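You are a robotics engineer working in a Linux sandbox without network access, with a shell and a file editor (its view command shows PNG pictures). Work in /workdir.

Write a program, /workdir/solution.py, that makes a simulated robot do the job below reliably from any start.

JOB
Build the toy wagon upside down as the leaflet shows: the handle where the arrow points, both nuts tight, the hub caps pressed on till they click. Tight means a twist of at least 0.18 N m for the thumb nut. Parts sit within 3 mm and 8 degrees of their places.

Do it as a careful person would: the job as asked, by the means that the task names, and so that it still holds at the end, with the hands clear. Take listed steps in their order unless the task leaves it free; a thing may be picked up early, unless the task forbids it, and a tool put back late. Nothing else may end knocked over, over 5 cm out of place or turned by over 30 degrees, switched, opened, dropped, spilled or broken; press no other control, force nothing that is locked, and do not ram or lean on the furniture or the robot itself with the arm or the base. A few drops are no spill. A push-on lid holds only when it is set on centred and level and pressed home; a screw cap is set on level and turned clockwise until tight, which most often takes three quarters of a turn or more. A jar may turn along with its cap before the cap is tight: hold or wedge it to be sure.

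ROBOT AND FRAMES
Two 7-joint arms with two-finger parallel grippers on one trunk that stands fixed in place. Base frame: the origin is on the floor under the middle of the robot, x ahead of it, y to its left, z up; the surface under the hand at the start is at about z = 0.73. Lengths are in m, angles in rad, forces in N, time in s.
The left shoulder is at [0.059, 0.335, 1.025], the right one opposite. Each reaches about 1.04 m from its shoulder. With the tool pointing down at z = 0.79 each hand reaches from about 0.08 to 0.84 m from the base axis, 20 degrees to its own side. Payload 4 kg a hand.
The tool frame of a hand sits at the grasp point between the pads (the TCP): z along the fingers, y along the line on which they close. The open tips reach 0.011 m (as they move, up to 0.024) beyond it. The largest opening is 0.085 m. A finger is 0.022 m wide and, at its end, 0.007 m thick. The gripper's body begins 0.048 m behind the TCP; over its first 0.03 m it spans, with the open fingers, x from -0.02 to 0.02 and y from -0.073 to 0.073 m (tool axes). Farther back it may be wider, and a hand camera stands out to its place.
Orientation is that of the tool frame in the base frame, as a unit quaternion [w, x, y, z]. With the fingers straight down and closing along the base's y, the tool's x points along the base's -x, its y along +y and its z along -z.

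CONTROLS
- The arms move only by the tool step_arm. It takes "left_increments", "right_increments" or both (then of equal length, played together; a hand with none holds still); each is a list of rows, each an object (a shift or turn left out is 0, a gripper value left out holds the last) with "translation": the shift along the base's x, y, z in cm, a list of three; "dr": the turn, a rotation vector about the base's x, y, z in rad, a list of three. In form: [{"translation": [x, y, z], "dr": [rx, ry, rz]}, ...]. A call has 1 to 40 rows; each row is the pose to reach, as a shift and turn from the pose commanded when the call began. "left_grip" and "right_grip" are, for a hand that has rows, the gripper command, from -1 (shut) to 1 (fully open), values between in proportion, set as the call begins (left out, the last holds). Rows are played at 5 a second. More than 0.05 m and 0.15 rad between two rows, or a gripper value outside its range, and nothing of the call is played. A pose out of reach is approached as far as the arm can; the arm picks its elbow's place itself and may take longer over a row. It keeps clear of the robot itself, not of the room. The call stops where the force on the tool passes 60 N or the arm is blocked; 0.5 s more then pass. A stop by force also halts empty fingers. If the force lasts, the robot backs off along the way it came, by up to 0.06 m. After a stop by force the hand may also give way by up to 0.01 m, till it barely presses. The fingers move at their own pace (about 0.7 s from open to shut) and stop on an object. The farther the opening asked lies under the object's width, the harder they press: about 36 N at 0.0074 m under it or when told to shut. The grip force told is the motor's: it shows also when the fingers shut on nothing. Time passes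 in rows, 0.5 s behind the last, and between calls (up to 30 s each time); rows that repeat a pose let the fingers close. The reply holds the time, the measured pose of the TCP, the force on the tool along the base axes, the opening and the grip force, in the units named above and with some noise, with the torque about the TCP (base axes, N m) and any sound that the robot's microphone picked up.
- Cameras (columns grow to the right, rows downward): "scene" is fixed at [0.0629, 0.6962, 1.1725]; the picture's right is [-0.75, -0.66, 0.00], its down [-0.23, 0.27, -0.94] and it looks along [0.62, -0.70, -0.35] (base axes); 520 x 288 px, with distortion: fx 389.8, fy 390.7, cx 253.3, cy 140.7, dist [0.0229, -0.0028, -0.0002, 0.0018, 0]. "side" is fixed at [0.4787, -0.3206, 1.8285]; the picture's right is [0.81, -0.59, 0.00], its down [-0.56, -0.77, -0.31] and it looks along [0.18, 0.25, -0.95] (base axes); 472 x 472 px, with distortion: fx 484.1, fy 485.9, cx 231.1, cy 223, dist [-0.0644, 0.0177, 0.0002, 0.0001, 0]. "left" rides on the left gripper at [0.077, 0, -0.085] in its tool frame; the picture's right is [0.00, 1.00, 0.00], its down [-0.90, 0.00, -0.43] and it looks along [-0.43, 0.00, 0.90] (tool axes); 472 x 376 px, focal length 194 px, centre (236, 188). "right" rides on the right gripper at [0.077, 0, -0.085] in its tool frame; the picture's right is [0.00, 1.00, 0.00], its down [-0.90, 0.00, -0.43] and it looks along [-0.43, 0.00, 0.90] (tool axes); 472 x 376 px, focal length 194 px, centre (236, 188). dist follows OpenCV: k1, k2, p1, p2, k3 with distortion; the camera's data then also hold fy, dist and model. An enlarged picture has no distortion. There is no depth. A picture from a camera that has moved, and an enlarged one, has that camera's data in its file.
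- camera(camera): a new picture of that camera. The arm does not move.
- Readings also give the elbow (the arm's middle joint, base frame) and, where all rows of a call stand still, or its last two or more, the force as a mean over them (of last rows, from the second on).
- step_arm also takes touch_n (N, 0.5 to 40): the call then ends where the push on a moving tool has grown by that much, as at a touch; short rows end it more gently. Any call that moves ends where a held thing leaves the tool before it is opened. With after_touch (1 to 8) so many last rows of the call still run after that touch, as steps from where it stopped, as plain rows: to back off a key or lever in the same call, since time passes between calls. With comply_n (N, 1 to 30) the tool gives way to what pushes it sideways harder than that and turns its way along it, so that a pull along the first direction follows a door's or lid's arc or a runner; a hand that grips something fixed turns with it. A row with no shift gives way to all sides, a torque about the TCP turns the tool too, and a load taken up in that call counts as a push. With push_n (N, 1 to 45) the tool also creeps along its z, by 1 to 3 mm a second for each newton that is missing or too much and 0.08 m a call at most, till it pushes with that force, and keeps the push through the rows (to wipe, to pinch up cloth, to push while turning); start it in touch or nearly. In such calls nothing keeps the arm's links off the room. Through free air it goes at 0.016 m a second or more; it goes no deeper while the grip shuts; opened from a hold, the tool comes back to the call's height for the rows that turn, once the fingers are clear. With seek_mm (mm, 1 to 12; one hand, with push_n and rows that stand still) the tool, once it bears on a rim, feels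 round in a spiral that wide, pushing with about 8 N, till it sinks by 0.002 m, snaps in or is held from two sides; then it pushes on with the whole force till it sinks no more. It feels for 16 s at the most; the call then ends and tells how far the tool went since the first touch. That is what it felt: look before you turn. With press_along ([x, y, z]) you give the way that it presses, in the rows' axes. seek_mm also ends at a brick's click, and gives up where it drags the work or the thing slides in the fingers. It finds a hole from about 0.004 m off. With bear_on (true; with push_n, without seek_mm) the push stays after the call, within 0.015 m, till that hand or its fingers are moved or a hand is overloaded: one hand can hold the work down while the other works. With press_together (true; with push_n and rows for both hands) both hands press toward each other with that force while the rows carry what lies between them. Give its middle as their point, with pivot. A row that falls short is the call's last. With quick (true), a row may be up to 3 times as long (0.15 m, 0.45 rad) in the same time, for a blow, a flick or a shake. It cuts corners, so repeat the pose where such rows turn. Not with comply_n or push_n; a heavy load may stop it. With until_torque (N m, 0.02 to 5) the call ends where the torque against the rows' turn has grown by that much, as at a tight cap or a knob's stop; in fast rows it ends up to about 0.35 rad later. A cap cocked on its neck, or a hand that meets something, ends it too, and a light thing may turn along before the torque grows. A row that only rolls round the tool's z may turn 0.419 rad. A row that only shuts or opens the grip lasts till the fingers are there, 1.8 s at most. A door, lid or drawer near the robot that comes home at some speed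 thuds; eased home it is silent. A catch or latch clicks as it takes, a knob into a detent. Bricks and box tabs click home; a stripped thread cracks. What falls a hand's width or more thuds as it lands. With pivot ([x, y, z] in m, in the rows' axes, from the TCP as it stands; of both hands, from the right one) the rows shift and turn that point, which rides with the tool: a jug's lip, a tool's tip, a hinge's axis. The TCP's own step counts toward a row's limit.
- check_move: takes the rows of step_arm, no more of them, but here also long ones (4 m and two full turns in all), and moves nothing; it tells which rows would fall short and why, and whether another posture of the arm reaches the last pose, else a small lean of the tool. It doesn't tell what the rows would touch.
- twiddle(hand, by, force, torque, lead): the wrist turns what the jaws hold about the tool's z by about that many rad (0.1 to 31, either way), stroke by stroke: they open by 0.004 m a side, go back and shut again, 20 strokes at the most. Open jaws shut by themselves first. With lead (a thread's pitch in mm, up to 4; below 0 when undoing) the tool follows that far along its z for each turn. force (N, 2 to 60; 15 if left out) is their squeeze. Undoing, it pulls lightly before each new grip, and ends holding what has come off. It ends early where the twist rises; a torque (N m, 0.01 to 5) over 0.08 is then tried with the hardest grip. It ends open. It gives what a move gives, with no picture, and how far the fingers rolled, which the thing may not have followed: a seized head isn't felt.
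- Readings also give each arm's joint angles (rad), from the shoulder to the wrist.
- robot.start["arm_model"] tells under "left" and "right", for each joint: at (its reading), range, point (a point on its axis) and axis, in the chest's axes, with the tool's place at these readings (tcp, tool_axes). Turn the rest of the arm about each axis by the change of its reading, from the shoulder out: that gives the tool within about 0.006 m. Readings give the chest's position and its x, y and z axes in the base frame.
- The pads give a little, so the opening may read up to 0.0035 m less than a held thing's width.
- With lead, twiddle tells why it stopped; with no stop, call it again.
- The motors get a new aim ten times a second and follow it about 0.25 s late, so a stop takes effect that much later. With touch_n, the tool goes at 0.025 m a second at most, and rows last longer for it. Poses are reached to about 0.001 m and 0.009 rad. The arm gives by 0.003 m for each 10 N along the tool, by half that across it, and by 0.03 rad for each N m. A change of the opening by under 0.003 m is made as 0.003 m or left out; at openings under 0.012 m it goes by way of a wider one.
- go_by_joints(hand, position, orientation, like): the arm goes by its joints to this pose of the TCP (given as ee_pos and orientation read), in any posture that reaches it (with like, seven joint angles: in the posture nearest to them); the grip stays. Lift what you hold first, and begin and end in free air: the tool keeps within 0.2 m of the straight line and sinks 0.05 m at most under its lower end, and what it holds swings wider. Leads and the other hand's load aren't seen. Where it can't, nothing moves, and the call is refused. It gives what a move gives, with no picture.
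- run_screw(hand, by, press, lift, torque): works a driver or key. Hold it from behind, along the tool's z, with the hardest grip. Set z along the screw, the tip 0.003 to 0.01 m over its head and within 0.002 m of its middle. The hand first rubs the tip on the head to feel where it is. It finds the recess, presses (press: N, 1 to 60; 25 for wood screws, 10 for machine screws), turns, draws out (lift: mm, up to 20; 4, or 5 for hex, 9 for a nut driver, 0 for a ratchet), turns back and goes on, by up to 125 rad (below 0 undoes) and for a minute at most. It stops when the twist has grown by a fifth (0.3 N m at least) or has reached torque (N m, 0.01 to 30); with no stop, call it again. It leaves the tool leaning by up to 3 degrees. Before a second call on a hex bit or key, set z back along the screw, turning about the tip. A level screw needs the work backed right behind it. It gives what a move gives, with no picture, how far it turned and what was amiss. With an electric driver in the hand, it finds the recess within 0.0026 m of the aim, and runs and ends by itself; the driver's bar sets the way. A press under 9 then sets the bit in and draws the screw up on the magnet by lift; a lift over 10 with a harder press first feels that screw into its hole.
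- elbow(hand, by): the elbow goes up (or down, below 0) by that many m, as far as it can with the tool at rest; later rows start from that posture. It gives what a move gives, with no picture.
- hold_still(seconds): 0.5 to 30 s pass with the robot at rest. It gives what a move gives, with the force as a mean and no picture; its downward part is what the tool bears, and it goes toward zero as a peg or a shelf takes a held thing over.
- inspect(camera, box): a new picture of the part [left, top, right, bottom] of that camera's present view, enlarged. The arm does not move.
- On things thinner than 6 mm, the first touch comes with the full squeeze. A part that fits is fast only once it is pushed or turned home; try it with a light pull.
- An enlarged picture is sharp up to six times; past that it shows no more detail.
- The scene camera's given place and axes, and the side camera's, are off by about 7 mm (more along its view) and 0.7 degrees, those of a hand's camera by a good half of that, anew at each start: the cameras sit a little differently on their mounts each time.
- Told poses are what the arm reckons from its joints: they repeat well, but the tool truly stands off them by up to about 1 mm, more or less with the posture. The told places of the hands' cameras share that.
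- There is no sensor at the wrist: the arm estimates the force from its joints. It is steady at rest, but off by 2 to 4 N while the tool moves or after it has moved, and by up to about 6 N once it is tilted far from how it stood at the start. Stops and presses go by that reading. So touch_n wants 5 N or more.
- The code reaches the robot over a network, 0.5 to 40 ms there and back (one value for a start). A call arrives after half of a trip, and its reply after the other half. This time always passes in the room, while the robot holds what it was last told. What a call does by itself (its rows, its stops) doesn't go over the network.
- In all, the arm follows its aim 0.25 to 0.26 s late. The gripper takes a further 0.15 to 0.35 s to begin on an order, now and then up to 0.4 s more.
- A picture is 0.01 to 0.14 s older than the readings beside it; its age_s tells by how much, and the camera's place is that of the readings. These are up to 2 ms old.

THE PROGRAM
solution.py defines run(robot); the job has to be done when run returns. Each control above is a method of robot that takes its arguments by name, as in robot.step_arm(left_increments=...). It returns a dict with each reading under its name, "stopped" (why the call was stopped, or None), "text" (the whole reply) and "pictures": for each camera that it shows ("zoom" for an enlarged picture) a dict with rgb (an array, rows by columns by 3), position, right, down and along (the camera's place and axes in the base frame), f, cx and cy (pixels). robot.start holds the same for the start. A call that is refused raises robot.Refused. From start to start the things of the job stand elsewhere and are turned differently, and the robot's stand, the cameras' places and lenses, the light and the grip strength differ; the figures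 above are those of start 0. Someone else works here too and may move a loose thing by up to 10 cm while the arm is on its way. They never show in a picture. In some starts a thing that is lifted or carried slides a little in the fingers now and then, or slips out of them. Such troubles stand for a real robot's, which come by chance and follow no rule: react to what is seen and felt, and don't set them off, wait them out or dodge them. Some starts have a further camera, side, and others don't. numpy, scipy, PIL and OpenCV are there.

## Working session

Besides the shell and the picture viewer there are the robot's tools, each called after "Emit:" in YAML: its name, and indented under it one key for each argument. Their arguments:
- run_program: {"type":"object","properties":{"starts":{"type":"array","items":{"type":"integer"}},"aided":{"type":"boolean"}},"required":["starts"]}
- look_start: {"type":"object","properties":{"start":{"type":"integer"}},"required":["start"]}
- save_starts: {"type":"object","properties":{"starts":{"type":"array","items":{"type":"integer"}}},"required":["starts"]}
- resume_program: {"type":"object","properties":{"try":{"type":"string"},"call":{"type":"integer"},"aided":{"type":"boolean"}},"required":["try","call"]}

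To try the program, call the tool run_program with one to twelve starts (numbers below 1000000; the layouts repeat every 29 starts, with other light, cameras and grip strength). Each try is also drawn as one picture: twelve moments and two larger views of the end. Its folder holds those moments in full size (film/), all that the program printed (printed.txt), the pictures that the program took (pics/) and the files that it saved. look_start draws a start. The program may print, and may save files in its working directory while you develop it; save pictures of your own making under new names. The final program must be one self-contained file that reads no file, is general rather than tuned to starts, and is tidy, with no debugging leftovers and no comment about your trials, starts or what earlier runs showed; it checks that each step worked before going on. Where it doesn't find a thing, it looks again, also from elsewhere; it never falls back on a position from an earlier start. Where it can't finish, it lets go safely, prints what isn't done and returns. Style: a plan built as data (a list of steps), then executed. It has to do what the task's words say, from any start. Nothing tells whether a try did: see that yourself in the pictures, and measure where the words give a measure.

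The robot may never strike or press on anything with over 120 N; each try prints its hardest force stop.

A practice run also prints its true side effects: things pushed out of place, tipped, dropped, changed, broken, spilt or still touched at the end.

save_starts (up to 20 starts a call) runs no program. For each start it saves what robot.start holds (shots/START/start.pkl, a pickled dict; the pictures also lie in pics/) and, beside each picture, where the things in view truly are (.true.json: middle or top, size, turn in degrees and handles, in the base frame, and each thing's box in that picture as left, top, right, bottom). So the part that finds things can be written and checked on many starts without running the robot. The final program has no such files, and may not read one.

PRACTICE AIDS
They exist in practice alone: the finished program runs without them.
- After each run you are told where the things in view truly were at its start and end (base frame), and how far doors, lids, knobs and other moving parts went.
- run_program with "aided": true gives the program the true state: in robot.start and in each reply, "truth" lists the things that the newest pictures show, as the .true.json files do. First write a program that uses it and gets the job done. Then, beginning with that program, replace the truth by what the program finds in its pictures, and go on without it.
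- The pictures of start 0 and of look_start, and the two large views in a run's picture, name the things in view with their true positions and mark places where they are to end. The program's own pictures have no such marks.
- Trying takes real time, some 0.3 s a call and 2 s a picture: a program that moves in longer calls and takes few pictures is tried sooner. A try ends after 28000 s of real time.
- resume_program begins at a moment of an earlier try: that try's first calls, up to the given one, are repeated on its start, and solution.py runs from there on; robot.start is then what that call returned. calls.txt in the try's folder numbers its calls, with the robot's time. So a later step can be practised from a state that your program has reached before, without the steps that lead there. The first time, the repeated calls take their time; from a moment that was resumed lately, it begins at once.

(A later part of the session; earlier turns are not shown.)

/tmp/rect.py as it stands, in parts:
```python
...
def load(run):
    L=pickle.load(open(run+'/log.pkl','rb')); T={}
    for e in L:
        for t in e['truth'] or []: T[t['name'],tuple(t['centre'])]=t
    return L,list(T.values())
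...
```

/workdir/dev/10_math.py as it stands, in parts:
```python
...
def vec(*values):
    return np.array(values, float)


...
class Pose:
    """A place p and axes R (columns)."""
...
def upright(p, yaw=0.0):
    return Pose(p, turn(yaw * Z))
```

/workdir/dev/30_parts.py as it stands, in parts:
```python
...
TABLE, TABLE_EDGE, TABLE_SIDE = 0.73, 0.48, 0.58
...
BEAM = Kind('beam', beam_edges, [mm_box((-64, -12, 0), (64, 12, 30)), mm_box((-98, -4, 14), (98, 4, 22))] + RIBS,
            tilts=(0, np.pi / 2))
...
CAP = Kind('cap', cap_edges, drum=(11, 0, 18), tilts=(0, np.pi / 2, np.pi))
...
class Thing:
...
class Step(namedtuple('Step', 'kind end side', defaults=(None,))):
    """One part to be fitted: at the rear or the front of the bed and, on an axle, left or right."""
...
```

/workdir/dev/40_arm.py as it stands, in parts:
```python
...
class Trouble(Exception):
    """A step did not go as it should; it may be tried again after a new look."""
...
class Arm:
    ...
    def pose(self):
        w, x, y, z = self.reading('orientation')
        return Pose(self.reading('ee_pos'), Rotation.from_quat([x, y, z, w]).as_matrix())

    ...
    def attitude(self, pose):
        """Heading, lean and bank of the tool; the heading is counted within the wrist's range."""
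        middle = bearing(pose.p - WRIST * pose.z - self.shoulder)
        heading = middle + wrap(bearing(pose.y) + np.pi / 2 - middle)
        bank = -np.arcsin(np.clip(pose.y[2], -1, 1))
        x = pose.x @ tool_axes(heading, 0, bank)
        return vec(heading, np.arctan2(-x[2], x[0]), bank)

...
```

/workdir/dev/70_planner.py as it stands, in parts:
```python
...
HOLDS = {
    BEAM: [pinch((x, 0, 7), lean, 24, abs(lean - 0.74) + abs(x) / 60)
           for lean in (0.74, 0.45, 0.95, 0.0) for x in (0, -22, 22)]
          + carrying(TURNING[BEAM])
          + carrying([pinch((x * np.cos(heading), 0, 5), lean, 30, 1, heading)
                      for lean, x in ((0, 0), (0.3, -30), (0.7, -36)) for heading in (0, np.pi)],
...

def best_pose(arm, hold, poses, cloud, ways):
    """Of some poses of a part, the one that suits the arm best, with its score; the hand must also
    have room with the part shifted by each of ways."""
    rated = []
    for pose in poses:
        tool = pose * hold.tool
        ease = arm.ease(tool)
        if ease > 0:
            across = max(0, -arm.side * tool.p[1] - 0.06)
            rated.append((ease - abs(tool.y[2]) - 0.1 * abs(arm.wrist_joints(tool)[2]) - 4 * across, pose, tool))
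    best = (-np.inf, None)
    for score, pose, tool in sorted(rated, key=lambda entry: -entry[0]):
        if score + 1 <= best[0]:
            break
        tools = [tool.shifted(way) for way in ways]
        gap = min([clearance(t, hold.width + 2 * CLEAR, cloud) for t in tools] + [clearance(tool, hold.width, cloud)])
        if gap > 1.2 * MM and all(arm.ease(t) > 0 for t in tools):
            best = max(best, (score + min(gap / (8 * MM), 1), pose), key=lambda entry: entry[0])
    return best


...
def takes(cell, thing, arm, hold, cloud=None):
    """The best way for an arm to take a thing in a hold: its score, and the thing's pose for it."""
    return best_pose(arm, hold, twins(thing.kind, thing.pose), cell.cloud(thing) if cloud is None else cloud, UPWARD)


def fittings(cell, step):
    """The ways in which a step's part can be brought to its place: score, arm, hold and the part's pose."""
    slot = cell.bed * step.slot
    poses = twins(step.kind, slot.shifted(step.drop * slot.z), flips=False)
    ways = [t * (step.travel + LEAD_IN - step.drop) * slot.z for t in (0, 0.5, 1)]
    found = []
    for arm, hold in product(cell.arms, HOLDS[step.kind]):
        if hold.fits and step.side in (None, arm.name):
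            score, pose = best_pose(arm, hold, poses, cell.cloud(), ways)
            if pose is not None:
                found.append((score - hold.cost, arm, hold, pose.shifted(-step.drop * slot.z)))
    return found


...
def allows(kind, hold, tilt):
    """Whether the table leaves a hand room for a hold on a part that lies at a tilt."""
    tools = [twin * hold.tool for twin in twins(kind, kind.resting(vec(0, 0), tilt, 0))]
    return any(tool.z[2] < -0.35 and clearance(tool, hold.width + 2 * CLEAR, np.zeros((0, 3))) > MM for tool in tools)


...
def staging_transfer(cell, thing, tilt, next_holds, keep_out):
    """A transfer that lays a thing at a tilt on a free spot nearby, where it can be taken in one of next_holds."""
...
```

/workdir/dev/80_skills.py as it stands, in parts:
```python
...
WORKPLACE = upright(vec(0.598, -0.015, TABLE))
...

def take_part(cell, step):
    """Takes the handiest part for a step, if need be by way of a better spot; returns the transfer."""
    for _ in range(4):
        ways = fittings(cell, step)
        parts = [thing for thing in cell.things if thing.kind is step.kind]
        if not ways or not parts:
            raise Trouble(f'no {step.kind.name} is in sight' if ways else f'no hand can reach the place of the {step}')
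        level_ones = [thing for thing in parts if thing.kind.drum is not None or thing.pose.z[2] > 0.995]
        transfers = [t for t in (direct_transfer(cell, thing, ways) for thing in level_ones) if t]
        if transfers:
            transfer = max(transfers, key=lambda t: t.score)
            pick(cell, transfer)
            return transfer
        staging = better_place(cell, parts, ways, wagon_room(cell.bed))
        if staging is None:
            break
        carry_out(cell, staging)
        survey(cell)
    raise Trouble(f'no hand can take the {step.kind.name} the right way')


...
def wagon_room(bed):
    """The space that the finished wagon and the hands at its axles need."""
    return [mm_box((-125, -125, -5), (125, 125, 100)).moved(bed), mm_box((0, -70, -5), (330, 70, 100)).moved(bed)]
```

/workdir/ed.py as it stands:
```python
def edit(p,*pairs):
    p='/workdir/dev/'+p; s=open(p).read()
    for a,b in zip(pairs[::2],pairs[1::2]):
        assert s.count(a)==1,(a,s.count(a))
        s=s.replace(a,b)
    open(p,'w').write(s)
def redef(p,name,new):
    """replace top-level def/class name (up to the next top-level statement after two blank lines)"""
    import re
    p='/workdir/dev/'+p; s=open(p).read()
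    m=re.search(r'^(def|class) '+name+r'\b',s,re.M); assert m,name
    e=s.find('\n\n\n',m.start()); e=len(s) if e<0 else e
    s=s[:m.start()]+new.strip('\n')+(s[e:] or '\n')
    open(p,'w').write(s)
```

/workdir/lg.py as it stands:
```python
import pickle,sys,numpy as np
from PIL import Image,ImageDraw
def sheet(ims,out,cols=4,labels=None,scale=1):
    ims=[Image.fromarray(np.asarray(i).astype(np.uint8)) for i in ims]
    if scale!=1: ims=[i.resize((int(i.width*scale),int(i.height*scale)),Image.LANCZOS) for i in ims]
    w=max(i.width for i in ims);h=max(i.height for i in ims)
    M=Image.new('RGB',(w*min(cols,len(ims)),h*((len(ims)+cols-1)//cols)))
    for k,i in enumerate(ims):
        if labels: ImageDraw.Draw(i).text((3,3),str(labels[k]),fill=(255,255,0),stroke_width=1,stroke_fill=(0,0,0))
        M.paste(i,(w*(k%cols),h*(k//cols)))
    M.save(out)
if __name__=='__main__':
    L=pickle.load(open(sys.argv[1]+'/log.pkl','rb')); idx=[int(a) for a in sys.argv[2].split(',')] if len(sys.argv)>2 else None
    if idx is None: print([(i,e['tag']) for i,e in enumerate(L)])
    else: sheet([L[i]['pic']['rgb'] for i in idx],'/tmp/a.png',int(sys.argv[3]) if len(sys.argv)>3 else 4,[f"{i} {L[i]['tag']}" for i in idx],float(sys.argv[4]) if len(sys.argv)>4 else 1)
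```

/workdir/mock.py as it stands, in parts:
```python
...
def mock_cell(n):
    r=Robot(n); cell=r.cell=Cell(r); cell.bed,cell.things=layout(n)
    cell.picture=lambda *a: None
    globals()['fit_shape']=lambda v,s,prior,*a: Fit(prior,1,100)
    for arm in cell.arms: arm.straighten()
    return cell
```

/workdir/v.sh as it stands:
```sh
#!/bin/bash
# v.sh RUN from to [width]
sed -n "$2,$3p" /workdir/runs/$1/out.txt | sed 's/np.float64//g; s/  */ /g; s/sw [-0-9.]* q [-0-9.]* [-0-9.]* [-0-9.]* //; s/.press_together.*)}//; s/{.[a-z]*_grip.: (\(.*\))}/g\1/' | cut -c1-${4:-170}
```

Emit:
run_program:
  starts: [101,103,104,105,106,116]
  aided: true

```text
start 101: the program ran to its end; ended at 915 s after 484 calls; force stops 0; side effects: none; picture: runs/028_start101/film.png
truly, at the start (base frame, m): wagon bed middle [0.644, -0.009, 0.778], turned -57.0 degrees; axle beam middle [0.535, 0.269, 0.747], turned -101.0 degrees; wagon wheel middle [0.72, 0.213, 0.764], turned -174.0 degrees; wagon wheel middle [0.727, 0.148, 0.764], turned -174.0 degrees; thick washer middle [0.85, -0.153, 0.74], turned -75.0 degrees; axle beam middle [0.571, -0.23, 0.747], turned -95.0 degrees; wagon wheel middle [0.733, -0.222, 0.764], turned 2.0 degrees; wagon wheel middle [0.735, -0.288, 0.764], turned 2.0 degrees; thick washer middle [0.863, -0.201, 0.74], turned -75.0 degrees; wagon handle middle [0.829, 0.28, 0.736], turned 3.0 degrees; hub cap middle [0.622, 0.227, 0.739], turned -122.0 degrees; hub cap middle [0.68, 0.307, 0.739], turned -73.0 degrees; thumb nut middle [0.576, -0.379, 0.737], turned -79.0 degrees; hub cap middle [0.663, -0.191, 0.739], turned -69.0 degrees; hub cap middle [0.624, -0.301, 0.739], turned -104.0 degrees; thumb nut middle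 [0.651, -0.406, 0.737], turned -113.0 degrees
truly, at the end (base frame, m): wagon bed middle [0.597, -0.02, 0.778], turned -85.0 degrees; axle beam middle [0.65, 0.38, 0.747], turned -180.0 degrees; wagon wheel middle [0.72, 0.213, 0.764], turned -174.0 degrees; wagon wheel middle [0.727, 0.148, 0.764], turned -174.0 degrees; thick washer middle [0.85, -0.153, 0.74], turned -75.0 degrees; axle beam middle [0.71, -0.439, 0.747], turned -120.0 degrees; wagon wheel middle [0.733, -0.222, 0.764], turned 2.0 degrees; wagon wheel middle [0.56, -0.291, 0.759], turned -120.0 degrees; thick washer middle [0.863, -0.201, 0.74], turned -75.0 degrees; wagon handle middle [0.829, 0.28, 0.736], turned 3.0 degrees; hub cap middle [0.621, 0.231, 0.739], turned 118.0 degrees; hub cap middle [0.68, 0.307, 0.739], turned -73.0 degrees; thumb nut middle [0.576, -0.379, 0.737], turned -79.0 degrees; hub cap middle [0.593, -0.469, 0.741], turned -7.0 degrees; hub cap middle [0.624, -0.301, 0.739], turned -104.0 degrees; thumb nut middle [0.651, -0.406, 0.737], turned -113.0 degrees

start 103: the program ran to its end; ended at 699 s after 382 calls; force stops 0; side effects: none; picture: runs/028_start103/film.png
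truly, at the start (base frame, m): wagon bed middle [0.648, -0.036, 0.778], turned -57.0 degrees; axle beam middle [0.541, 0.284, 0.747], turned -98.0 degrees; wagon wheel middle [0.741, 0.229, 0.764], turned 177.0 degrees; wagon wheel middle [0.738, 0.163, 0.764], turned 177.0 degrees; thick washer middle [0.837, -0.123, 0.74], turned -84.0 degrees; axle beam middle [0.532, -0.233, 0.747], turned -76.0 degrees; wagon wheel middle [0.735, -0.222, 0.764], turned -23.0 degrees; wagon wheel middle [0.709, -0.283, 0.764], turned -23.0 degrees; thick washer middle [0.842, -0.172, 0.74], turned -84.0 degrees; wagon handle middle [0.828, 0.21, 0.736], turned -3.0 degrees; hub cap middle [0.6, 0.139, 0.739], turned -57.0 degrees; hub cap middle [0.665, 0.152, 0.739], turned -78.0 degrees; thumb nut middle [0.552, -0.373, 0.737], turned -65.0 degrees; hub cap middle [0.613, -0.226, 0.739], turned -99.0 degrees; hub cap middle [0.622, -0.305, 0.739], turned -96.0 degrees; thumb nut middle [0.711, -0.365, 0.737], turned -107.0 degrees
truly, at the end (base frame, m): wagon bed middle [0.598, -0.007, 0.778], turned -84.0 degrees; axle beam middle [0.541, 0.284, 0.747], turned -98.0 degrees; wagon wheel middle [0.646, 0.26, 0.759], turned 0.0 degrees; wagon wheel middle [0.738, 0.163, 0.764], turned 177.0 degrees; thick washer middle [0.837, -0.123, 0.74], turned -84.0 degrees; axle beam middle [0.71, -0.44, 0.747], turned 0.0 degrees; wagon wheel middle [0.735, -0.222, 0.764], turned -23.0 degrees; wagon wheel middle [0.709, -0.283, 0.764], turned -23.0 degrees; thick washer middle [0.842, -0.172, 0.74], turned -84.0 degrees; wagon handle middle [0.828, 0.21, 0.736], turned -3.0 degrees; hub cap middle [0.6, 0.139, 0.739], turned -57.0 degrees; hub cap middle [0.665, 0.152, 0.739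], turned -78.0 degrees; thumb nut middle [0.552, -0.373, 0.737], turned -65.0 degrees; hub cap middle [0.613, -0.226, 0.739], turned -99.0 degrees; hub cap middle [0.56, -0.472, 0.739], turned -28.0 degrees; thumb nut middle [0.711, -0.365, 0.737], turned -107.0 degrees

start 104: the program ran to its end; ended at 697 s after 377 calls; force stops 0; side effects: none; picture: runs/028_start104/film.png
truly, at the start (base frame, m): wagon bed middle [0.654, 0.01, 0.778], turned -69.0 degrees; axle beam middle [0.604, 0.203, 0.747], turned -91.0 degrees; wagon wheel middle [0.736, 0.229, 0.764], turned 175.0 degrees; wagon wheel middle [0.73, 0.164, 0.764], turned 175.0 degrees; thick washer middle [0.823, -0.119, 0.74], turned -79.0 degrees; axle beam middle [0.557, -0.24, 0.747], turned -68.0 degrees; wagon wheel middle [0.724, -0.176, 0.764], turned 15.0 degrees; wagon wheel middle [0.741, -0.24, 0.764], turned 15.0 degrees; thick washer middle [0.833, -0.168, 0.74], turned -79.0 degrees; wagon handle middle [0.839, 0.265, 0.736], turned 12.0 degrees; hub cap middle [0.564, 0.166, 0.739], turned -92.0 degrees; hub cap middle [0.551, 0.218, 0.739], turned -66.0 degrees; thumb nut middle [0.596, -0.361, 0.737], turned -63.0 degrees; hub cap middle [0.66, -0.19, 0.739], turned -70.0 degrees; hub cap middle [0.649, -0.287, 0.739], turned -94.0 degrees; thumb nut middle [0.673, -0.35, 0.737], turned -61.0 degrees
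truly, at the end (base frame, m): wagon bed middle [0.598, -0.009, 0.778], turned -85.0 degrees; axle beam middle [0.604, 0.203, 0.747], turned -91.0 degrees; wagon wheel middle [0.742, 0.411, 0.759], turned -180.0 degrees; wagon wheel middle [0.73, 0.164, 0.764], turned 175.0 degrees; thick washer middle [0.823, -0.119, 0.74], turned -79.0 degrees; axle beam middle [0.8, -0.348, 0.747], turned 30.0 degrees; wagon wheel middle [0.724, -0.176, 0.764], turned 15.0 degrees; wagon wheel middle [0.741, -0.24, 0.764], turned 15.0 degrees; thick washer middle [0.833, -0.168, 0.74], turned -79.0 degrees; wagon handle middle [0.839, 0.265, 0.736], turned 12.0 degrees; hub cap middle [0.68, 0.322, 0.739], turned 145.0 degrees; hub cap middle [0.551, 0.218, 0.739], turned -66.0 degrees; thumb nut middle [0.596, -0.361, 0.737], turned -63.0 degrees; hub cap middle [0.66, -0.19, 0.739], turned -70.0 degrees; hub cap middle [0.65, -0.47, 0.739], turned -80.0 degrees; thumb nut middle [0.673, -0.35, 0.737], turned -61.0 degrees

start 105: the program ran to its end; ended at 728 s after 397 calls; force stops 0; side effects: none; picture: runs/028_start105/film.png
truly, at the start (base frame, m): wagon bed middle [0.713, 0.02, 0.778], turned -80.0 degrees; axle beam middle [0.534, 0.211, 0.747], turned -94.0 degrees; wagon wheel middle [0.738, 0.323, 0.764], turned 177.0 degrees; wagon wheel middle [0.735, 0.257, 0.764], turned 177.0 degrees; thick washer middle [0.821, -0.192, 0.74], turned -83.0 degrees; axle beam middle [0.575, -0.213, 0.747], turned -83.0 degrees; wagon wheel middle [0.713, -0.2, 0.764], turned 13.0 degrees; wagon wheel middle [0.728, -0.265, 0.764], turned 13.0 degrees; thick washer middle [0.827, -0.242, 0.74], turned -83.0 degrees; wagon handle middle [0.83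, 0.276, 0.736], turned -4.0 degrees; hub cap middle [0.648, 0.138, 0.739], turned -101.0 degrees; hub cap middle [0.653, 0.229, 0.739], turned -87.0 degrees; thumb nut middle [0.583, -0.36, 0.737], turned -122.0 degrees; hub cap middle [0.632, -0.128, 0.739], turned -68.0 degrees; hub cap middle [0.653, -0.295, 0.739], turned -126.0 degrees; thumb nut middle [0.772, -0.353, 0.737], turned -88.0 degrees
truly, at the end (base frame, m): wagon bed middle [0.598, -0.01, 0.778], turned -86.0 degrees; axle beam middle [0.534, 0.211, 0.747], turned -94.0 degrees; wagon wheel middle [0.738, 0.323, 0.764], turned 177.0 degrees; wagon wheel middle [0.735, 0.257, 0.764], turned 177.0 degrees; thick washer middle [0.821, -0.192, 0.74], turned -83.0 degrees; axle beam middle [0.711, -0.467, 0.747], turned 151.0 degrees; wagon wheel middle [0.713, -0.2, 0.764], turned 12.0 degrees; wagon wheel middle [0.743, -0.412, 0.759], turned 150.0 degrees; thick washer middle [0.827, -0.242, 0.74], turned -83.0 degrees; wagon handle middle [0.83, 0.276, 0.736], turned -4.0 degrees; hub cap middle [0.679, 0.41, 0.739], turned -100.0 degrees; hub cap middle [0.68, 0.47, 0.739], turned -89.0 degrees; thumb nut middle [0.583, -0.36, 0.737], turned -122.0 degrees; hub cap middle [0.681, -0.351, 0.739], turned -89.0 degrees; hub cap middle [0.653, -0.295, 0.739], turned -126.0 degrees; thumb nut middle [0.772, -0.353, 0.737], turned -88.0 degrees

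start 106: the program ran to its end; ended at 584 s after 319 calls; force stops 0; side effects: none; picture: runs/028_start106/film.png
truly, at the start (base frame, m): wagon bed middle [0.669, -0.047, 0.778], turned -65.0 degrees; axle beam middle [0.595, 0.304, 0.747], turned -82.0 degrees; wagon wheel middle [0.737, 0.184, 0.764], turned 158.0 degrees; wagon wheel middle [0.713, 0.123, 0.764], turned 158.0 degrees; thick washer middle [0.828, -0.211, 0.74], turned -93.0 degrees; axle beam middle [0.526, -0.283, 0.747], turned -103.0 degrees; wagon wheel middle [0.755, -0.192, 0.764], turned 0.0 degrees; wagon wheel middle [0.755, -0.258, 0.764], turned 0.0 degrees; thick washer middle [0.825, -0.261, 0.74], turned -93.0 degrees; wagon handle middle [0.821, 0.227, 0.736], turned 1.0 degrees; hub cap middle [0.526, 0.123, 0.739], turned -71.0 degrees; hub cap middle [0.689, 0.276, 0.739], turned -74.0 degrees; thumb nut middle [0.671, -0.379, 0.737], turned -81.0 degrees; hub cap middle [0.696, -0.229, 0.739], turned -71.0 degrees; hub cap middle [0.655, -0.278, 0.739], turned -76.0 degrees; thumb nut middle [0.78, -0.377, 0.737], turned -87.0 degrees
truly, at the end (base frame, m): wagon bed middle [0.599, -0.009, 0.778], turned -86.0 degrees; axle beam middle [0.595, 0.304, 0.747], turned -82.0 degrees; wagon wheel middle [0.737, 0.184, 0.764], turned 159.0 degrees; wagon wheel middle [0.712, 0.351, 0.759], turned 180.0 degrees; thick washer middle [0.828, -0.211, 0.74], turned -93.0 degrees; axle beam middle [0.709, -0.469, 0.747], turned 0.0 degrees; wagon wheel middle [0.755, -0.192, 0.764], turned 0.0 degrees; wagon wheel middle [0.755, -0.258, 0.764], turned 0.0 degrees; thick washer middle [0.825, -0.261, 0.74], turned -93.0 degrees; wagon handle middle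 [0.821, 0.227, 0.736], turned 1.0 degrees; hub cap middle [0.526, 0.123, 0.739], turned -71.0 degrees; hub cap middle [0.689, 0.276, 0.739], turned -74.0 degrees; thumb nut middle [0.671, -0.379, 0.737], turned -81.0 degrees; hub cap middle [0.639, -0.104, 0.741], turned -155.0 degrees; hub cap middle [0.655, -0.278, 0.739], turned -76.0 degrees; thumb nut middle [0.78, -0.377, 0.737], turned -87.0 degrees

start 116: the program ran to its end; ended at 662 s after 371 calls; force stops 0; side effects: none; picture: runs/028_start116/film.png
truly, at the start (base frame, m): wagon bed middle [0.712, 0.031, 0.778], turned -98.0 degrees; axle beam middle [0.579, 0.274, 0.747], turned -93.0 degrees; wagon wheel middle [0.725, 0.305, 0.764], turned -176.0 degrees; wagon wheel middle [0.73, 0.24, 0.764], turned -176.0 degrees; thick washer middle [0.867, -0.222, 0.74], turned -106.0 degrees; axle beam middle [0.549, -0.301, 0.747], turned -125.0 degrees; wagon wheel middle [0.745, -0.218, 0.764], turned 2.0 degrees; wagon wheel middle [0.747, -0.284, 0.764], turned 2.0 degrees; thick washer middle [0.853, -0.27, 0.74], turned -106.0 degrees; wagon handle middle [0.896, 0.155, 0.736], turned 7.0 degrees; hub cap middle [0.626, 0.137, 0.739], turned -115.0 degrees; hub cap middle [0.769, 0.148, 0.739], turned -78.0 degrees; thumb nut middle [0.567, -0.391, 0.737], turned -92.0 degrees; hub cap middle [0.568, -0.16, 0.739], turned -115.0 degrees; hub cap middle [0.635, -0.303, 0.739], turned -84.0 degrees; thumb nut middle [0.688, -0.371, 0.737], turned -127.0 degrees
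truly, at the end (base frame, m): wagon bed middle [0.598, -0.015, 0.778], turned -90.0 degrees; axle beam middle [0.579, 0.274, 0.747], turned -93.0 degrees; wagon wheel middle [0.725, 0.305, 0.764], turned -176.0 degrees; wagon wheel middle [0.73, 0.24, 0.764], turned -176.0 degrees; thick washer middle [0.867, -0.222, 0.74], turned -106.0 degrees; axle beam middle [0.71, -0.469, 0.747], turned 0.0 degrees; wagon wheel middle [0.769, -0.381, 0.759], turned -150.0 degrees; wagon wheel middle [0.747, -0.284, 0.764], turned 2.0 degrees; thick washer middle [0.853, -0.27, 0.74], turned -106.0 degrees; wagon handle middle [0.896, 0.155, 0.736], turned 7.0 degrees; hub cap middle [0.711, 0.381, 0.739], turned 141.0 degrees; hub cap middle [0.769, 0.148, 0.739], turned -78.0 degrees; thumb nut middle [0.567, -0.391, 0.737], turned -92.0 degrees; hub cap middle [0.568, -0.16, 0.739], turned -115.0 degrees; hub cap middle [0.635, -0.303, 0.739], turned -84.0 degrees; thumb nut middle [0.688, -0.371, 0.737], turned -127.0 degrees
```

```bash
cd /workdir; for d in runs/028_*; do echo "== $d"; grep -n 'TROUBLE\|Error' $d/out.txt | grep -v 'LIES \[\]' | sed 's/TROUBLE //' | cut -c1-90 | tr '\n' '|'; echo; done
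```

```text
== runs/028_start101
124:SETUP cap 1.57|144:LIES [((0.615, 0.231, 0.741), 88)]|179:RESCUED cap|188:SETUP wheel 0|210:LIES [((0.65, -0.349, 0.739), 0)]|244:RESCUED wheel|254:SETUP beam 1.57|278:LIES [((0.651, 0.383, 0.742), 90)]|313:RESCUED beam|323:SETUP cap 1.57|345:LIES [((0.592, -0.467, 0.741), 88)]|346:SETUP cap 3.14|385:LIES [((0.59, -0.468, 0.741), 88)]|407:LIES [((0.593, -0.469, 0.741), 88)]|430:LIES [((0.59, -0.47, 0.741), 88)]|450:LIES [((0.59, -0.47, 0.741), 88)]|470:LIES [((0.593, -0.469, 0.741), 88)]|
== runs/028_start103
89:SETUP cap 1.57|109:LIES [((0.621, -0.29, 0.741), 88)]|139:RESCUED cap|148:SETUP wheel 0|200:RESCUED wheel|209:SETUP beam 1.57|230:LIES [((0.709, -0.442, 0.742), 90)]|264:RESCUED beam|273:SETUP cap 1.57|294:LIES [((0.59, -0.47, 0.741), 88)]|295:SETUP cap 3.14|314:LIES [((0.591, -0.47, 0.739), 180)]|333:LIES [((0.561, -0.468, 0.741), 88)]|364:RESCUED cap|
== runs/028_start104
85:SETUP cap 1.57|107:LIES [((0.646, 0.29, 0.741), 88)]|137:RESCUED cap|147:SETUP wheel 0|170:LIES [((0.741, 0.41, 0.739), 180)]|201:RESCUED wheel|210:SETUP beam 1.57|231:LIES [((0.769, -0.351, 0.742), 90)]|264:RESCUED beam|273:SETUP cap 1.57|292:LIES [((0.646, -0.29, 0.741), 88)]|293:SETUP cap 3.14|314:LIES [((0.65, -0.47, 0.739), 180)]|333:LIES [((0.649, -0.468, 0.741), 88)]|363:RESCUED cap|
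== runs/028_start105
105:SETUP cap 1.57|127:LIES [((0.651, 0.14, 0.741), 88)]|160:RESCUED cap|169:SETUP wheel 0|190:LIES [((0.74, -0.41, 0.739), 180)]|221:RESCUED wheel|230:SETUP beam 1.57|251:LIES [((0.709, -0.473, 0.742), 90)]|284:RESCUED beam|293:SETUP cap 1.57|312:LIES [((0.651, 0.23, 0.741), 88)]|313:SETUP cap 3.14|334:LIES [((0.74, 0.41, 0.739), 180)]|353:LIES [((0.68, 0.472, 0.741), 88)]|383:RESCUED cap|
== runs/028_start106
89:SETUP cap 1.57|108:LIES [((0.649, -0.201, 0.741), 88)]|138:RESCUED cap|147:SETUP wheel 0|168:LIES [((0.711, 0.35, 0.739), 180)]|198:RESCUED wheel|207:SETUP beam 1.57|228:LIES [((0.709, -0.473, 0.742), 90)]|261:RESCUED beam|270:SETUP cap 1.57|290:LIES [((0.651, -0.201, 0.741), 88)]|291:SETUP cap 3.14|297:pick the cap is not where it was seen|298:outer the cap is not where it was seen|
== runs/028_start116
59:SETUP cap 1.57|78:LIES [((0.651, 0.319, 0.741), 88)]|109:RESCUED cap|118:SETUP wheel 0|140:LIES [((0.769, -0.38, 0.739), 0)]|152:set_down the wheel slipped out of the fingers|153:the wheel slipped out of the fingers|160:LIES [((0.765, -0.393, 0.739), 0)]|192:RESCUED wheel|201:SETUP beam 1.57|222:LIES [((0.709, -0.472, 0.742), 90)]|256:RESCUED beam|265:SETUP cap 1.57|284:LIES [((0.648, 0.32, 0.741), 88)]|285:SETUP cap 3.14|305:LIES [((0.649, 0.319, 0.739), 180)]|325:LIES [((0.65, 0.321, 0.741), 90)]|357:RESCUED cap|
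```

```bash
cd /workdir && ./v.sh 028_start101 340 410 150; cat fv.py
```

```text
 #354 595s let_go 4 r [ 591.3 -488.2 790. ] F [ 5.3 -0.1 0.6] w 36.0/0 
 #355 600s travel 17 r [ 515. -299.7 1039.4] F [ 0.5 -0.5 1.1] w 36.0/0 
survey [#355 cpu 157 real 909]
 id86 bed NO r s 0.49 sup 0.25/112 at [525.5 -61.9 730.3] tilt 0.05
 ov34 x1 ids 5 bed [595.6 -20.6] 4.6 bias [-0.5 -0.1 0.1] TILTED cap [ 591.8 -467.4 740.9] 90
TROUBLE LIES [((0.592, -0.467, 0.741), 88)]
TROUBLE SETUP cap 3.14
pick right cap [ 592. -458.4 740.9] [1.56, -0.52, -0.0] -> [ 590. -470. 748.] [1.57, 1.05, 0.0] score 1.41 [#362 cpu 193 real 959]
 #363 636s grasp 6 r [ 514.9 -300. 1039.1] F [ 0.3 -0.6 0.9] w 36.0/0 g-0.2 REAL 24
 #364 641s travel 18 r [ 591.9 -453.8 803. ] F [-1.4 1.2 2.8] w 32.8/0 
 fit49 pick cap_edges sup 0.89 n 89 at [ 591.8 -459. 740.5] d [-0.1 -0.5 -0.4] dr [-0. 0. 0.8]
 #366 644s grasp 13 r [ 591.6 -455. 761.3] F [-1.4 0.3 3.8] w 32.8/0 
 #367 645s grasp 2 r [ 591.7 -453.8 757.6] F [-2.2 0.1 3.2] w 32.8/0 
 #368 647s grasp 6 r [ 591.7 -453.8 757.6] F [-2.3 0.2 3.1] w 21.9/34 g-1.0 
 #369 648s pick 4 r [ 591.9 -454. 777.4] F [-2.4 1.2 2. ] w 21.9/35 
set_down [#369 cpu 193 real 995]
 #370 652s travel 16 r [ 590.8 -487.2 778.6] F [4.3 0. 1.1] w 21.9/35 
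 fit50 check_load cap_edges sup 0.93 n 56 at [ 590.6 -470. 773.6] d [-0.2 0.1 0.1] dr [-0. -0. -0.]
 fit51 check_load cap_edges sup 0.86 n 56 at [ 590.6 -469.5 773.1] d [-0.2 0.6 -0.4] dr [-1.7 -0. -0. ]
 #372 655s set_down 9 r [ 589.6 -487.4 752.7] F [3.8 0.7 1.8] w 21.9/35 
 #373 657s let_go 6 r [ 589.7 -487.5 752.7] F [3.8 0.7 1.9] w 36.0/0 g-0.16 
 #374 658s let_go 4 r [ 589.4 -487.1 788.2] F [ 3.4 0.7 -1. ] w 36.0/0 
 #375 663s travel 17 r [ 515.1 -299.5 1040.2] F [0.1 0. 1.3] w 36.0/0 
survey [#375 cpu 193 real 1013]
 ov36 x1 ids 3 bed [595.8 -20.8] 4.6 bias [-0.7 0.1 0.1] TILTED cap [ 589.6 -470.9 738.9] 180
TROUBLE LIES []
pick right cap [ 589.6 -470.9 747.9] [1.57, 1.05, -0.0] -> [ 590. -461. 741.] [1.57, -0.52, 0.0] score 1.92 [#380 cpu 199 real 1023]
 #381 670s grasp 6 r [ 515. -299.7 1039.8] F [0. 0. 1.4] w 32.8/0 g-0.2 
 #382 674s travel 17 r [ 589.9 -488.4 796.6] F [3.8 0.2 0.3] w 32.8/0 
 fit52 pick cap_edges sup 0.85 n 88 at [ 589.5 -470.8 747.7] d [-0.1 0.1 -0.2] dr [ 0. -0. 0.]
 #384 678s grasp 13 r [ 589.4 -487.7 757. ] F [ 3.7 -0.4 1.1] w 32.8/0 
 #385 679s grasp 3 r [ 589.5 -487.5 752.3] F [ 3.3 -0.4 1.5] w 32.8/0 
 #386 681s grasp 6 r [ 589.5 -487.6 752.4] F [ 3.4 -0.5 1.9] w 21.9/34 g-1.0 
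 #387 682s pick 4 r [ 589.2 -487.3 772.8] F [3.5 0. 0.3] w 21.9/35 
set_down [#387 cpu 199 real 1039]
 #388 686s travel 16 r [ 590.5 -456.2 782.4] F [-2.2 0.4 2.1] w 21.9/34 
 fit53 check_load cap_edges sup 0.75 n 56 at [ 590.5 -461.7 765.3] d [ 0. -0.9 -0.3] dr [ 0.1 -0. -0. ]
 fit54 check_load cap_edges sup 0.87 n 55 at [ 590.4 -460. 766.6] d [-0.1 0.8 1. ] dr [ 4.1 -0. 0.1]
 #390 688s set_down 9 r [ 589.2 -455.1 757.8] F [-2. 0.7 3.2] w 21.9/34 
 #391 690s let_go 6 r [ 589.9 -455.5 758.2] F [-2.1 1.1 2.8] w 36.0/0 g-0.16 
 #392 692s let_go 4 r [ 589.6 -455.5 792.8] F [-2.2 1.1 3.2] w 36.0/0 
 #393 696s travel 18 r [ 515.2 -299.2 1040.4] F [0. 0.1 1.8] w 36.0/0 
survey [#393 cpu 199 real 1056]
 id94 bed NO r s 0.49 sup 0.22/112 at [531.1 -58. 730. ] tilt 0.00
 ov38 x1 ids 4 bed [595.5 -20.7] 4.5 bias [-0.3 0. 0.1] TILTED cap [ 589. -468.8 741. ] 90
TROUBLE LIES [((0.59, -0.468, 0.741), 88)]
pick right cap [ 589.1 -459.8 741. ] [-0.01, -0.17, -0.0] -> [ 590. -461. 741.] [-0.0, -0.0, -0.0] score 2.00 [#399 cpu 229 real 1092]
 #400 728s grasp 6 r [ 515.3 -299.4 1040.3] F [0. 0. 2.] w 29.9/0 g-0.29 REAL 21
 #401 730s travel 9 r [ 591.6 -469.5 801.1] F [-0.2 0.6 1.1] w 29.9/0 
 fit55 pick cap_edges sup 0.95 n 56 at [ 590.2 -459.3 741.2] d [1.1 0.5 0.2] dr [-0.6 0. -0.2]
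 #403 733s grasp 13 r [ 593.1 -467.9 760.6] F [0.1 0.8 2.4] w 29.9/0 
 #404 734s grasp 3 r [ 592.2 -468.2 756.6] F [0.3 0.8 2.7] w 29.9/0 
 #405 737s grasp 6 r [ 592.3 -468.2 756.6] F [0.4 0.8 2.7] w 17.7/35 g-1.0 
 #406 738s pick 4 r [ 592.4 -468.2 776.7] F [0.3 0.2 1.4] w 17.7/35 
set_down [#406 cpu 229 real 1127]
 #407 739s travel 3 r [ 588.9 -470.2 781.1] F [-0.1 -0.2 0.6] w 17.7/35 
 fit56 check_load cap_edges sup 0.94 n 17 at [ 589. -461.4 765.5] d [-0.4 -0.2 -0.1] dr [0. 0. 0.]
 fit57 check_load cap_edges sup 0.94 n 17 at [ 588.9 -461.4 765.4] d [-0.5 -0.2 -0.2] dr [0.1 0. 0. ]
 #409 741s set_down 9 r [ 591. -469.8 756.9] F [ 0.1 -0.2 2.3] w 17.7/35 
 #410 744s let_go 6 r [ 591. -469.8 756.9] F [ 0.1 -0.2 2.4] w 32.0/0 g-0.25 
 #411 745s let_go 4 r [ 590.2 -469.6 791.9] F [0.1 0.4 0.7] w 32.0/0 
 #412 747s travel 9 r [ 515.4 -299.6 1040.2] F [ 1. -1.4 1.5] w 32.0/0 
survey [#412 cpu 229 real 1141]
 id98 bed NO r s 0.49 sup 0.26/112 at [527.4 -55.5 730.1] tilt 0.03
 id100 handle NO r s 0.57 sup 0.40/148 at [ 682.2 -494.6 739.7] tilt 0.74
 id101 handle NO l s 0.37 sup 0.50/120 at [595.7 369.8 779.1] tilt 0.19
 ov40 x1 ids 8 bed [595.7 -20.7] 4.5 bias [-0.6 0.1 0. ] TILTED cap [ 592.7 -469.6 740.9] 90
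TROUBLE LIES [((0.593, -0.469, 0.741), 88)]
pick right cap [ 592.7 -460.6 740.9] [0.0, -0.02, -0.0] -> [ 590. -461. 741.] [-0.0, -0.02, -0.0] score 2.00 [#422 cpu 263 real 1187]
 #423 783s grasp 6 r [ 515.6 -299.9 1039.9] F [ 0.9 -1.5 1.6] w 29.2/0 g-0.29 REAL 23
 #424 785s travel 9 r [ 599.2 -469.7 801.8] F [-1.1 0.1 1.3] w 29.2/0 
"""fv.py RUN idx,idx|a-b [cols] [scale]: sheet of fits -> /tmp/a.png"""
import sys,glob,pickle
sys.path.insert(0,'/workdir')
exec(''.join(open(f).read() for f in sorted(glob.glob('/workdir/dev/[0-9][0-9]_*.py'))))
from lg import sheet
np.set_printoptions(precision=2,suppress=True,linewidth=200)
def unpack(d):
    v=View.__new__(View); v.rgb=cv2.imdecode(d['jpg'],1).astype('f4'); v.f=d['f']; v.centre=d['centre']; v.size=vec(*v.rgb.shape[1::-1])
    v.told=Pose(*d['told']); v.camera=Pose(*d['camera']); v.screens=[Box(a,b,Pose(p,R)) for a,b,p,R in d['screens']]; v.channels={}
    return v
def draw(im,v,shape,pose,col=(0,255,255),k=1):
    m=match_edges(v,shape,pose,2); ok=m.found&(np.abs(misfit(v,m,pose,0))<1.3)
    for p,o in zip(v.project(pose.at(m.points)),ok): cv2.circle(im,tuple(int(a) for a in ((p+.5)*k-.5)*16),14 if o else 22,col if o else (255,0,255),-1,cv2.LINE_AA,4)
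    return im
def rgb8(v): return np.clip(v.rgb,0,255).astype('u1').copy()
def loadlog(run): return pickle.load(open(f'/workdir/runs/{run}/log.pkl','rb'))
def idxs(s): return [i for p in s.split(',') for i in (range(int(p.split('-')[0]),int(p.split('-')[1])+1) if '-' in p else [int(p)])]
if __name__=='__main__':
    F=loadlog(sys.argv[1])['fits']; I=[i for i in idxs(sys.argv[2]) if i<len(F)]; ims=[]
    for i in I:
        v=unpack(F[i]['view']); ims.append(draw(rgb8(v),v,globals()[F[i]['shape']],Pose(*F[i]['pose'])))
    sheet(ims,'/tmp/a.png',int(sys.argv[3]) if len(sys.argv)>3 else 4,[f"{i} {F[i]['who']} {F[i]['support']:.2f}" for i in I],float(sys.argv[4]) if len(sys.argv)>4 else 1)
```

```bash
cd /workdir && cat rs.py; cat mock.py | head -60; ./v.sh 028_start106 285 305 150
```

```text
"""random rescue test of the planner: rs.py kind tilt n"""
exec(open('/workdir/mock.py').read())
def survey(cell): pass
_pick=pick; TR=[]
def pick(cell,t):
    cell.robot.width=t.hold.width; a=lambda p: np.round(t.arm.attitude(p * t.hold.tool), 1).tolist()
    TR.append(f"{t.arm.name[0]} w{t.hold.width*1000:.0f} {a(t.pose)}->{(t.target.p[:2]*1000).astype(int)} {a(t.target)}")
    _pick(cell,t)
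def job(i):
    rng=np.random.default_rng(i); cell=mock_cell(i%20); kind=globals()[sys.argv[1].upper()]; del TR[:]
    steps=[s for s in PLAN if s.kind is kind]; step=steps[rng.integers(len(steps))]; cell.bed=WORKPLACE
    for s in PLAN[:PLAN.index(step)+1]:
        t=min((t for t in cell.things if t.kind is s.kind),key=lambda t:norm(t.middle-(cell.bed*s.slot).p)); cell.things.remove(t)
        if s!=step: cell.fitted.append(s)
    cell.things=[o for o in cell.things if o.kind not in HOLDS or o.kind is WHEEL or not intrudes(o,[BED.boxes[0].grown(.005).moved(cell.bed)])]
    others=[o for o in cell.things if o.kind is kind]
    import copy; k2=copy.copy(kind)
    for o in others: o.kind=k2
    while True:
        u=rng.uniform(); spot=t.middle*u+(1-u)*(cell.bed*step.slot).p+rng.normal(0,.04,3); d=Thing(kind,kind.resting(spot,np.radians(float(sys.argv[2])),rng.uniform(-np.pi,np.pi)))
        if gap_to(d,cell.cloud())>.001 and d.middle[0]>.49 and not intrudes(d,Thing(BED,cell.bed).boxes): break
    cell.things.append(d); t0=time.time()
    try: take_part(cell,step); r='ok  '
    except Trouble as e: r='FAIL'
    print(r,i,(d.middle[:2]*1000).astype(int),'z',d.pose.z[:2].round(1),'gap %.0f'%(1000*gap_to(d,cell.cloud(d))),'%.0fs'%(time.time()-t0),' | '.join(TR[:-1] if r[0]=='o' else TR),flush=True); return r[0]=='o'
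import multiprocessing as mp
with mp.Pool(2) as P: R=P.map(job,range(int(sys.argv[3])),1)
print(sum(R),'of',len(R))
"""Kinematic mock: checks the planner on saved layouts."""
import sys,glob,json,pickle,time
sys.path.insert(0,'/workdir')
exec(''.join(open(f).read() for f in sorted(glob.glob('/workdir/dev/[0-9][0-9]_*.py'))))
H=open('/workdir/dev/harness.py').read()
exec(H[H.index('def truth_things'):H.index('def truth_survey')])
np.set_printoptions(precision=2,suppress=True,linewidth=200)
def layout(s):
    T={}
    for f in glob.glob(f'/workdir/shots/{s}/pics/*.true.json'):
        for t in json.load(open(f))['things']: T[(t['name'],tuple(t['centre']))]=t
    found=truth_things(T.values()); fx=[]
    for kind, fix, side in ((WHEEL, RACK, 1), (WHEEL, RACK, -1), (WASHER, STAND, 0)):
        P=[t.pose.p for t in found if t.kind is kind and t.pose.p[1] * side >= 0]
        if len(P)==2: a,b=P; fx.append(Thing(fix, upright(vec(*(a + b)[:2] / 2, TABLE), bearing(b - a))))
    return next(t.pose for t in found if t.kind is BED), fx+[t for t in found if t.kind is not BED]
class Robot:
    Refused=KeyError
    def __init__(s,n):
        s.start=pickle.load(open(f'/workdir/shots/{n}/start.pkl','rb')); s.r=dict(s.start); s.r['stopped']=None; s.calls=0; s.rows=0; s.worst=1; s.width=0.02
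    def step_arm(s,**k):
        s.calls+=1
        for arm in s.cell.arms:
            h=arm.name
            if h+'_increments' in k:
                p0=arm.pose; s.rows+=len(k[h+'_increments'])
                for row in k[h+'_increments']:
                    P=Pose(p0.p+np.array(row['translation'])/100,turn(row['dr'])@p0.R)
                    d=norm(P.p-WRIST*P.z-arm.shoulder)
                    w=arm.wrist_joints(P)
                    if (abs(w[0])>2.3 or w[1]<.15 or w[1]>1.95 or abs(w[2])>2.8): print('   WRIST',h,np.round(w,2),P.p,arm.attitude(P)); 
                    if d>0.733: print('   OUT OF REACH',h,round(d,3),P.p,arm.attitude(P)); break
                s.r[h+'_ee_pos']=P.p; q=Rotation.from_matrix(P.R).as_quat(); s.r[h+'_orientation']=[q[3],*q[:3]]
            if h+'_grip' in k: s.r[h+'_grip_width']=(k[h+'_grip']+1)/2*OPEN or s.width
        return dict(s.r)
    def go_by_joints(s,hand,position,orientation,like):
        s.r[hand+'_ee_pos']=np.array(position); s.r[hand+'_orientation']=orientation; s.r[hand+'_joint angles']=np.array(like); return dict(s.r)
    def elbow(s,**k): return dict(s.r)
def mock_cell(n):
    r=Robot(n); cell=r.cell=Cell(r); cell.bed,cell.things=layout(n)
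    cell.picture=lambda *a: None
    globals()['fit_shape']=lambda v,s,prior,*a: Fit(prior,1,100)
    for arm in cell.arms: arm.straighten()
    return cell
 #301 529s let_go 6 r [ 650.8 -213.8 757.1] F [ 0.2 0.5 -1.1] w 36.0/0 g-0.15 
 #302 530s let_go 4 r [ 650.8 -213.4 792.2] F [-0.4 -0.3 -1. ] w 36.0/0 
 #303 534s travel 18 r [ 515.1 -300. 1040.7] F [ 0. 1.8 -1.7] w 36.0/0 
survey [#303 cpu 125 real 804]
 ov32 x1 ids 3 bed [596.9 -8.9] 3.8 bias [-0.3 0.5 0.1] TILTED cap [ 649.2 -200.8 741. ] 90
TROUBLE LIES [((0.651, -0.201, 0.741), 88)]
TROUBLE SETUP cap 3.14
pick left cap [ 649.6 -191.9 741. ] [1.53, -0.52, -0.0] -> [800. 380. 748.] [-1.05, 1.05, -0.0] score 1.79 [#308 cpu 170 real 890]
 #309 570s grasp 6 l [ 515.4 300.1 1040.3] F [2.5 0. 0.1] w 33.6/0 g-0.2 REAL 24
 #310 574s travel 18 l [ 649.4 -187.1 801.8] F [ 0.7 -0.1 0. ] w 33.6/0 
 fit45 pick cap_edges sup 0.00 n 90 at [ 649.6 -191.9 741. ] d [0. 0. 0.] dr [0. 0. 0.]
 id68 cap NO l s 1.00 sup 0.26/65 at [ 660.6 -220. 748.5] tilt 1.57
TROUBLE pick the cap is not where it was seen
TROUBLE outer the cap is not where it was seen
recover [#312 cpu 171 real 920]
 #313 576s recover 3 l [ 648.8 -186.9 846.5] F [ 1.8 0.7 -0.6] w 33.6/0 
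 #314 580s travel 18 l [ 515. 300. 1041.1] F [ 2.4 -0.3 -0.7] w 33.6/0 
survey [#314 cpu 171 real 925]
 ov34 x1 ids 3 bed [596.9 -9. ] 3.7 bias [-0.3 0.5 0. ] TILTED cap [ 637.9 -104.6 741. ] 90
END 12:24:00 12:39:36 calls 319 cpu 176 real 936
```

```bash
cd /workdir && cat > /tmp/t.py <<'E'
exec(open('/workdir/mock.py').read())
L=pickle.load(open('runs/028_start101/log.pkl','rb'))
e=[e for e in L['ids'] if e['kind']=='cap' and e['ok'] and e['call']>393][0]
cell=mock_cell(101%29); cell.bed=WORKPLACE
cell.things=[t for t in cell.things if not (t.kind is CAP and abs(t.pose.p[1]+.19)<.01)]
for t in cell.things:
    if t.kind is BEAM and t.pose.p[1]<0: t.pose=upright(vec(.71,-.439,TABLE),np.radians(-120))
d=Thing(CAP,Pose(*e['pose'])); cell.things.append(d); print(d.pose.p,d.pose.z)
for i,h in enumerate(HOLDS[CAP]):
    for arm in cell.arms[1:]:
        s,p=takes(cell,d,arm,h); print(i,allows(CAP,h,0),round(s,2),p and arm.attitude(p*h.tool))
ways=fittings(cell,Step(CAP,'rear','right')); print([(w[0],w[1].name) for w in ways])
t0=time.time(); print(staging_transfer(cell,d,0,[(a,h) for _,a,h,_ in ways],wagon_room(cell.bed)),time.time()-t0)
E
python /tmp/t.py
```

```text
[ 0.59 -0.46  0.74] [-0.01 -1.    0.  ]
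0 True -inf None
1 True -inf None
2 True 1.9 [-1.58 -0.52  0.  ]
3 True 1.3 [ 1.56  1.07 -0.  ]
4 True -inf None
5 False 1.92 [ 1.56 -0.52 -0.  ]
6 False -inf None
7 False -inf None
8 False -inf None
9 False 1.85 [ 1.56 -0.   -0.  ]
10 False -inf None
11 False 1.84 [-1.58  0.    0.  ]
12 False 2.0 [-0.01 -0.17 -0.  ]
13 False 1.78 [ 1.56  0.5  -0.  ]
14 False -inf None
15 False 1.49 [-1.58  0.5   0.  ]
16 False 2.0 [-0.01 -0.02 -0.  ]
[(np.float64(1.9214983216963448), 'right'), (np.float64(0.8765096144455871), 'right')]
Transfer(score=np.float64(1.9675838372136305), arm=<__main__.Arm object at 0x7fb6f84c0cd0>, thing=<__main__.Thing object at 0x7fb6f84d80f0>, pose=<__main__.Pose object at 0x7fb6f5bf7770>, hold=Hold(tool=<__main__.Pose object at 0x7fb6f84fc770>, width=0.022, cost=1, fits=False, sink=0.0), target=<__main__.Pose object at 0x7fb6f5bf72f0>) 0.14066195487976074
```

```bash
cd /workdir && python - <<'E'
from ed import *
edit('70_planner.py', '''def fittings(cell, step):
    """The ways in which a step's part can be brought to its place: score, arm, hold and the part's pose."""
    slot = cell.bed * step.slot
''','''def fittings(cell, step, part=None):
    """The ways in which a part can be brought to a step's place: score, arm, hold and the part's pose."""
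    slot, cloud = cell.bed * step.slot, cell.cloud(part)
''', "best_pose(arm, hold, poses, cell.cloud(), ways)", "best_pose(arm, hold, poses, cloud, ways)")
edit('80_skills.py', '''        ways = fittings(cell, step)
        parts = [thing for thing in cell.things if thing.kind is step.kind]
        if not ways or not parts:
            raise Trouble(f'no {step.kind.name} is in sight' if ways else f'no hand can reach the place of the {step}')
''','''        parts, ways = candidates(cell, step)
''', '''def take_part(cell, step):''', '''def candidates(cell, step):
    """The loose parts that may serve for a step, and the ways to fit them; one that bars these has to go first."""
    parts = [thing for thing in cell.things if thing.kind is step.kind]
    if not parts:
        raise Trouble(f'no {step.kind.name} is in sight')
    for part in [None] + parts:
        ways = fittings(cell, step, part)
        if ways:
            return [part] if part else parts, ways
    raise Trouble(f'no hand can reach the place of the {step}')


def take_part(cell, step):''')
E
cat plan.py; OMP_NUM_THREADS=1 timeout 560 python plan.py 2>&1 | tail -30 | cut -c1-200
```

```text
exec(open('/workdir/mock.py').read())
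def survey(cell): pass
_pick=pick
def pick(cell,t):
    cell.robot.width=t.hold.width; a=lambda p: np.round(t.arm.attitude(p * t.hold.tool), 2).tolist()
    if V or t.target.p[2]<.76 or t.score<MINS: print(f"   {t.arm.name} {t.thing.kind.name} {t.pose.p*1000//1} {a(t.pose)} -> {t.target.p*1000//1} {a(t.target)} score {t.score:.2f}")
    _pick(cell,t)
def tighten(cell,arm,step):
    _c=arm.creep; h=cell.other(arm); h.creep=lambda *a,**k: True; hold_down(cell,h,step); del h.creep; let_go(cell,arm)
def squeeze(cell,step): cell.fast.add(step)
V='v' in sys.argv; MINS=-2
for n in [int(a) for a in sys.argv[1:] if a.isdigit()] or range(20):
    t0=time.time(); cell=mock_cell(n); print(n,'bed',cell.bed.p,round(cell.bed.yaw,2))
    for a in cell.arms: a.calibrated=True
    try:
        for step in PLAN:
            prepare(cell); fit_part(cell,step); [cell.park(a) for a in cell.arms]
    except Trouble as e: print('  TROUBLE',step,e)
    print('  calls',cell.robot.calls,'rows',cell.robot.rows,'cpu %.0f'%(time.time()-t0))
  calls 328 rows 2482 cpu 19
12 bed [0.67 0.02 0.73] -0.47
   left handle [880. 189. 730.] [0.49, 0.5, -0.0] -> [765. 170. 730.] [-0.52, 0.5, -0.0] score 1.93
  calls 308 rows 2352 cpu 19
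13 bed [ 0.65 -0.03  0.73] -0.52
   left handle [866.  66. 730.] [-0.35, 0.6, -0.0] -> [765. 290. 730.] [-0.52, 0.6, -0.0] score 1.88
  calls 322 rows 2418 cpu 18
14 bed [ 0.64 -0.01  0.73] 0.58
   right beam [ 571. -230.  730.] [1.48, 0.74, -0.0] -> [ 710. -440.  730.] [1.05, 0.74, -0.0] score 1.80
   left handle [832. 208. 730.] [0.05, 0.3, -0.0] -> [765. 290. 730.] [-0.52, 0.3, -0.0] score 1.93
  calls 331 rows 2528 cpu 20
15 bed [ 0.71 -0.02  0.73] -0.02
   right cap [559. -73. 730.] [0.7, -0.0, -0.0] -> [ 650. -291.  730.] [0.35, -0.0, -0.0] score 1.99
   left handle [823. 143. 730.] [-0.0, 0.5, -0.0] -> [765.  80. 730.] [-0.52, 0.5, -0.0] score 1.95
  calls 318 rows 2421 cpu 21
16 bed [ 0.65 -0.04  0.73] 0.58
   left handle [824. 137. 730.] [-0.05, 0.5, -0.0] -> [650. 285. 730.] [-1.05, 0.5, -0.0] score 1.86
  calls 316 rows 2403 cpu 19
17 bed [0.65 0.01 0.73] 0.37
   left handle [853. 194. 730.] [0.21, 0.3, -0.0] -> [765. 320. 730.] [-0.52, 0.3, -0.0] score 1.79
  calls 314 rows 2425 cpu 20
18 bed [0.71 0.02 0.73] 0.17
   right cap [ 632. -128.  730.] [0.52, -0.0, -0.0] -> [ 680. -350.  730.] [0.17, -0.0, -0.0] score 2.00
   left handle [824. 204. 730.] [-0.07, 0.3, -0.0] -> [765.  80. 730.] [-0.52, 0.3, -0.0] score 1.96
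  calls 327 rows 2518 cpu 21
19 bed [ 0.67 -0.05  0.73] 0.44
   left handle [822. 155. 730.] [0.02, 0.3, -0.0] -> [765. 260. 730.] [-0.52, 0.3, -0.0] score 1.93
   right washer [ 825. -261.  738.] [0.17, 0.45, -0.0] -> [667. -15. 811.] [0.17, 0.45, -0.0] score -2.40
   right nut [ 780. -377.  730.] [0.52, 0.5, -0.0] -> [ 740. -380.  730.] [0.52, 0.5, -0.0] score 1.88
  calls 321 rows 2418 cpu 23
```

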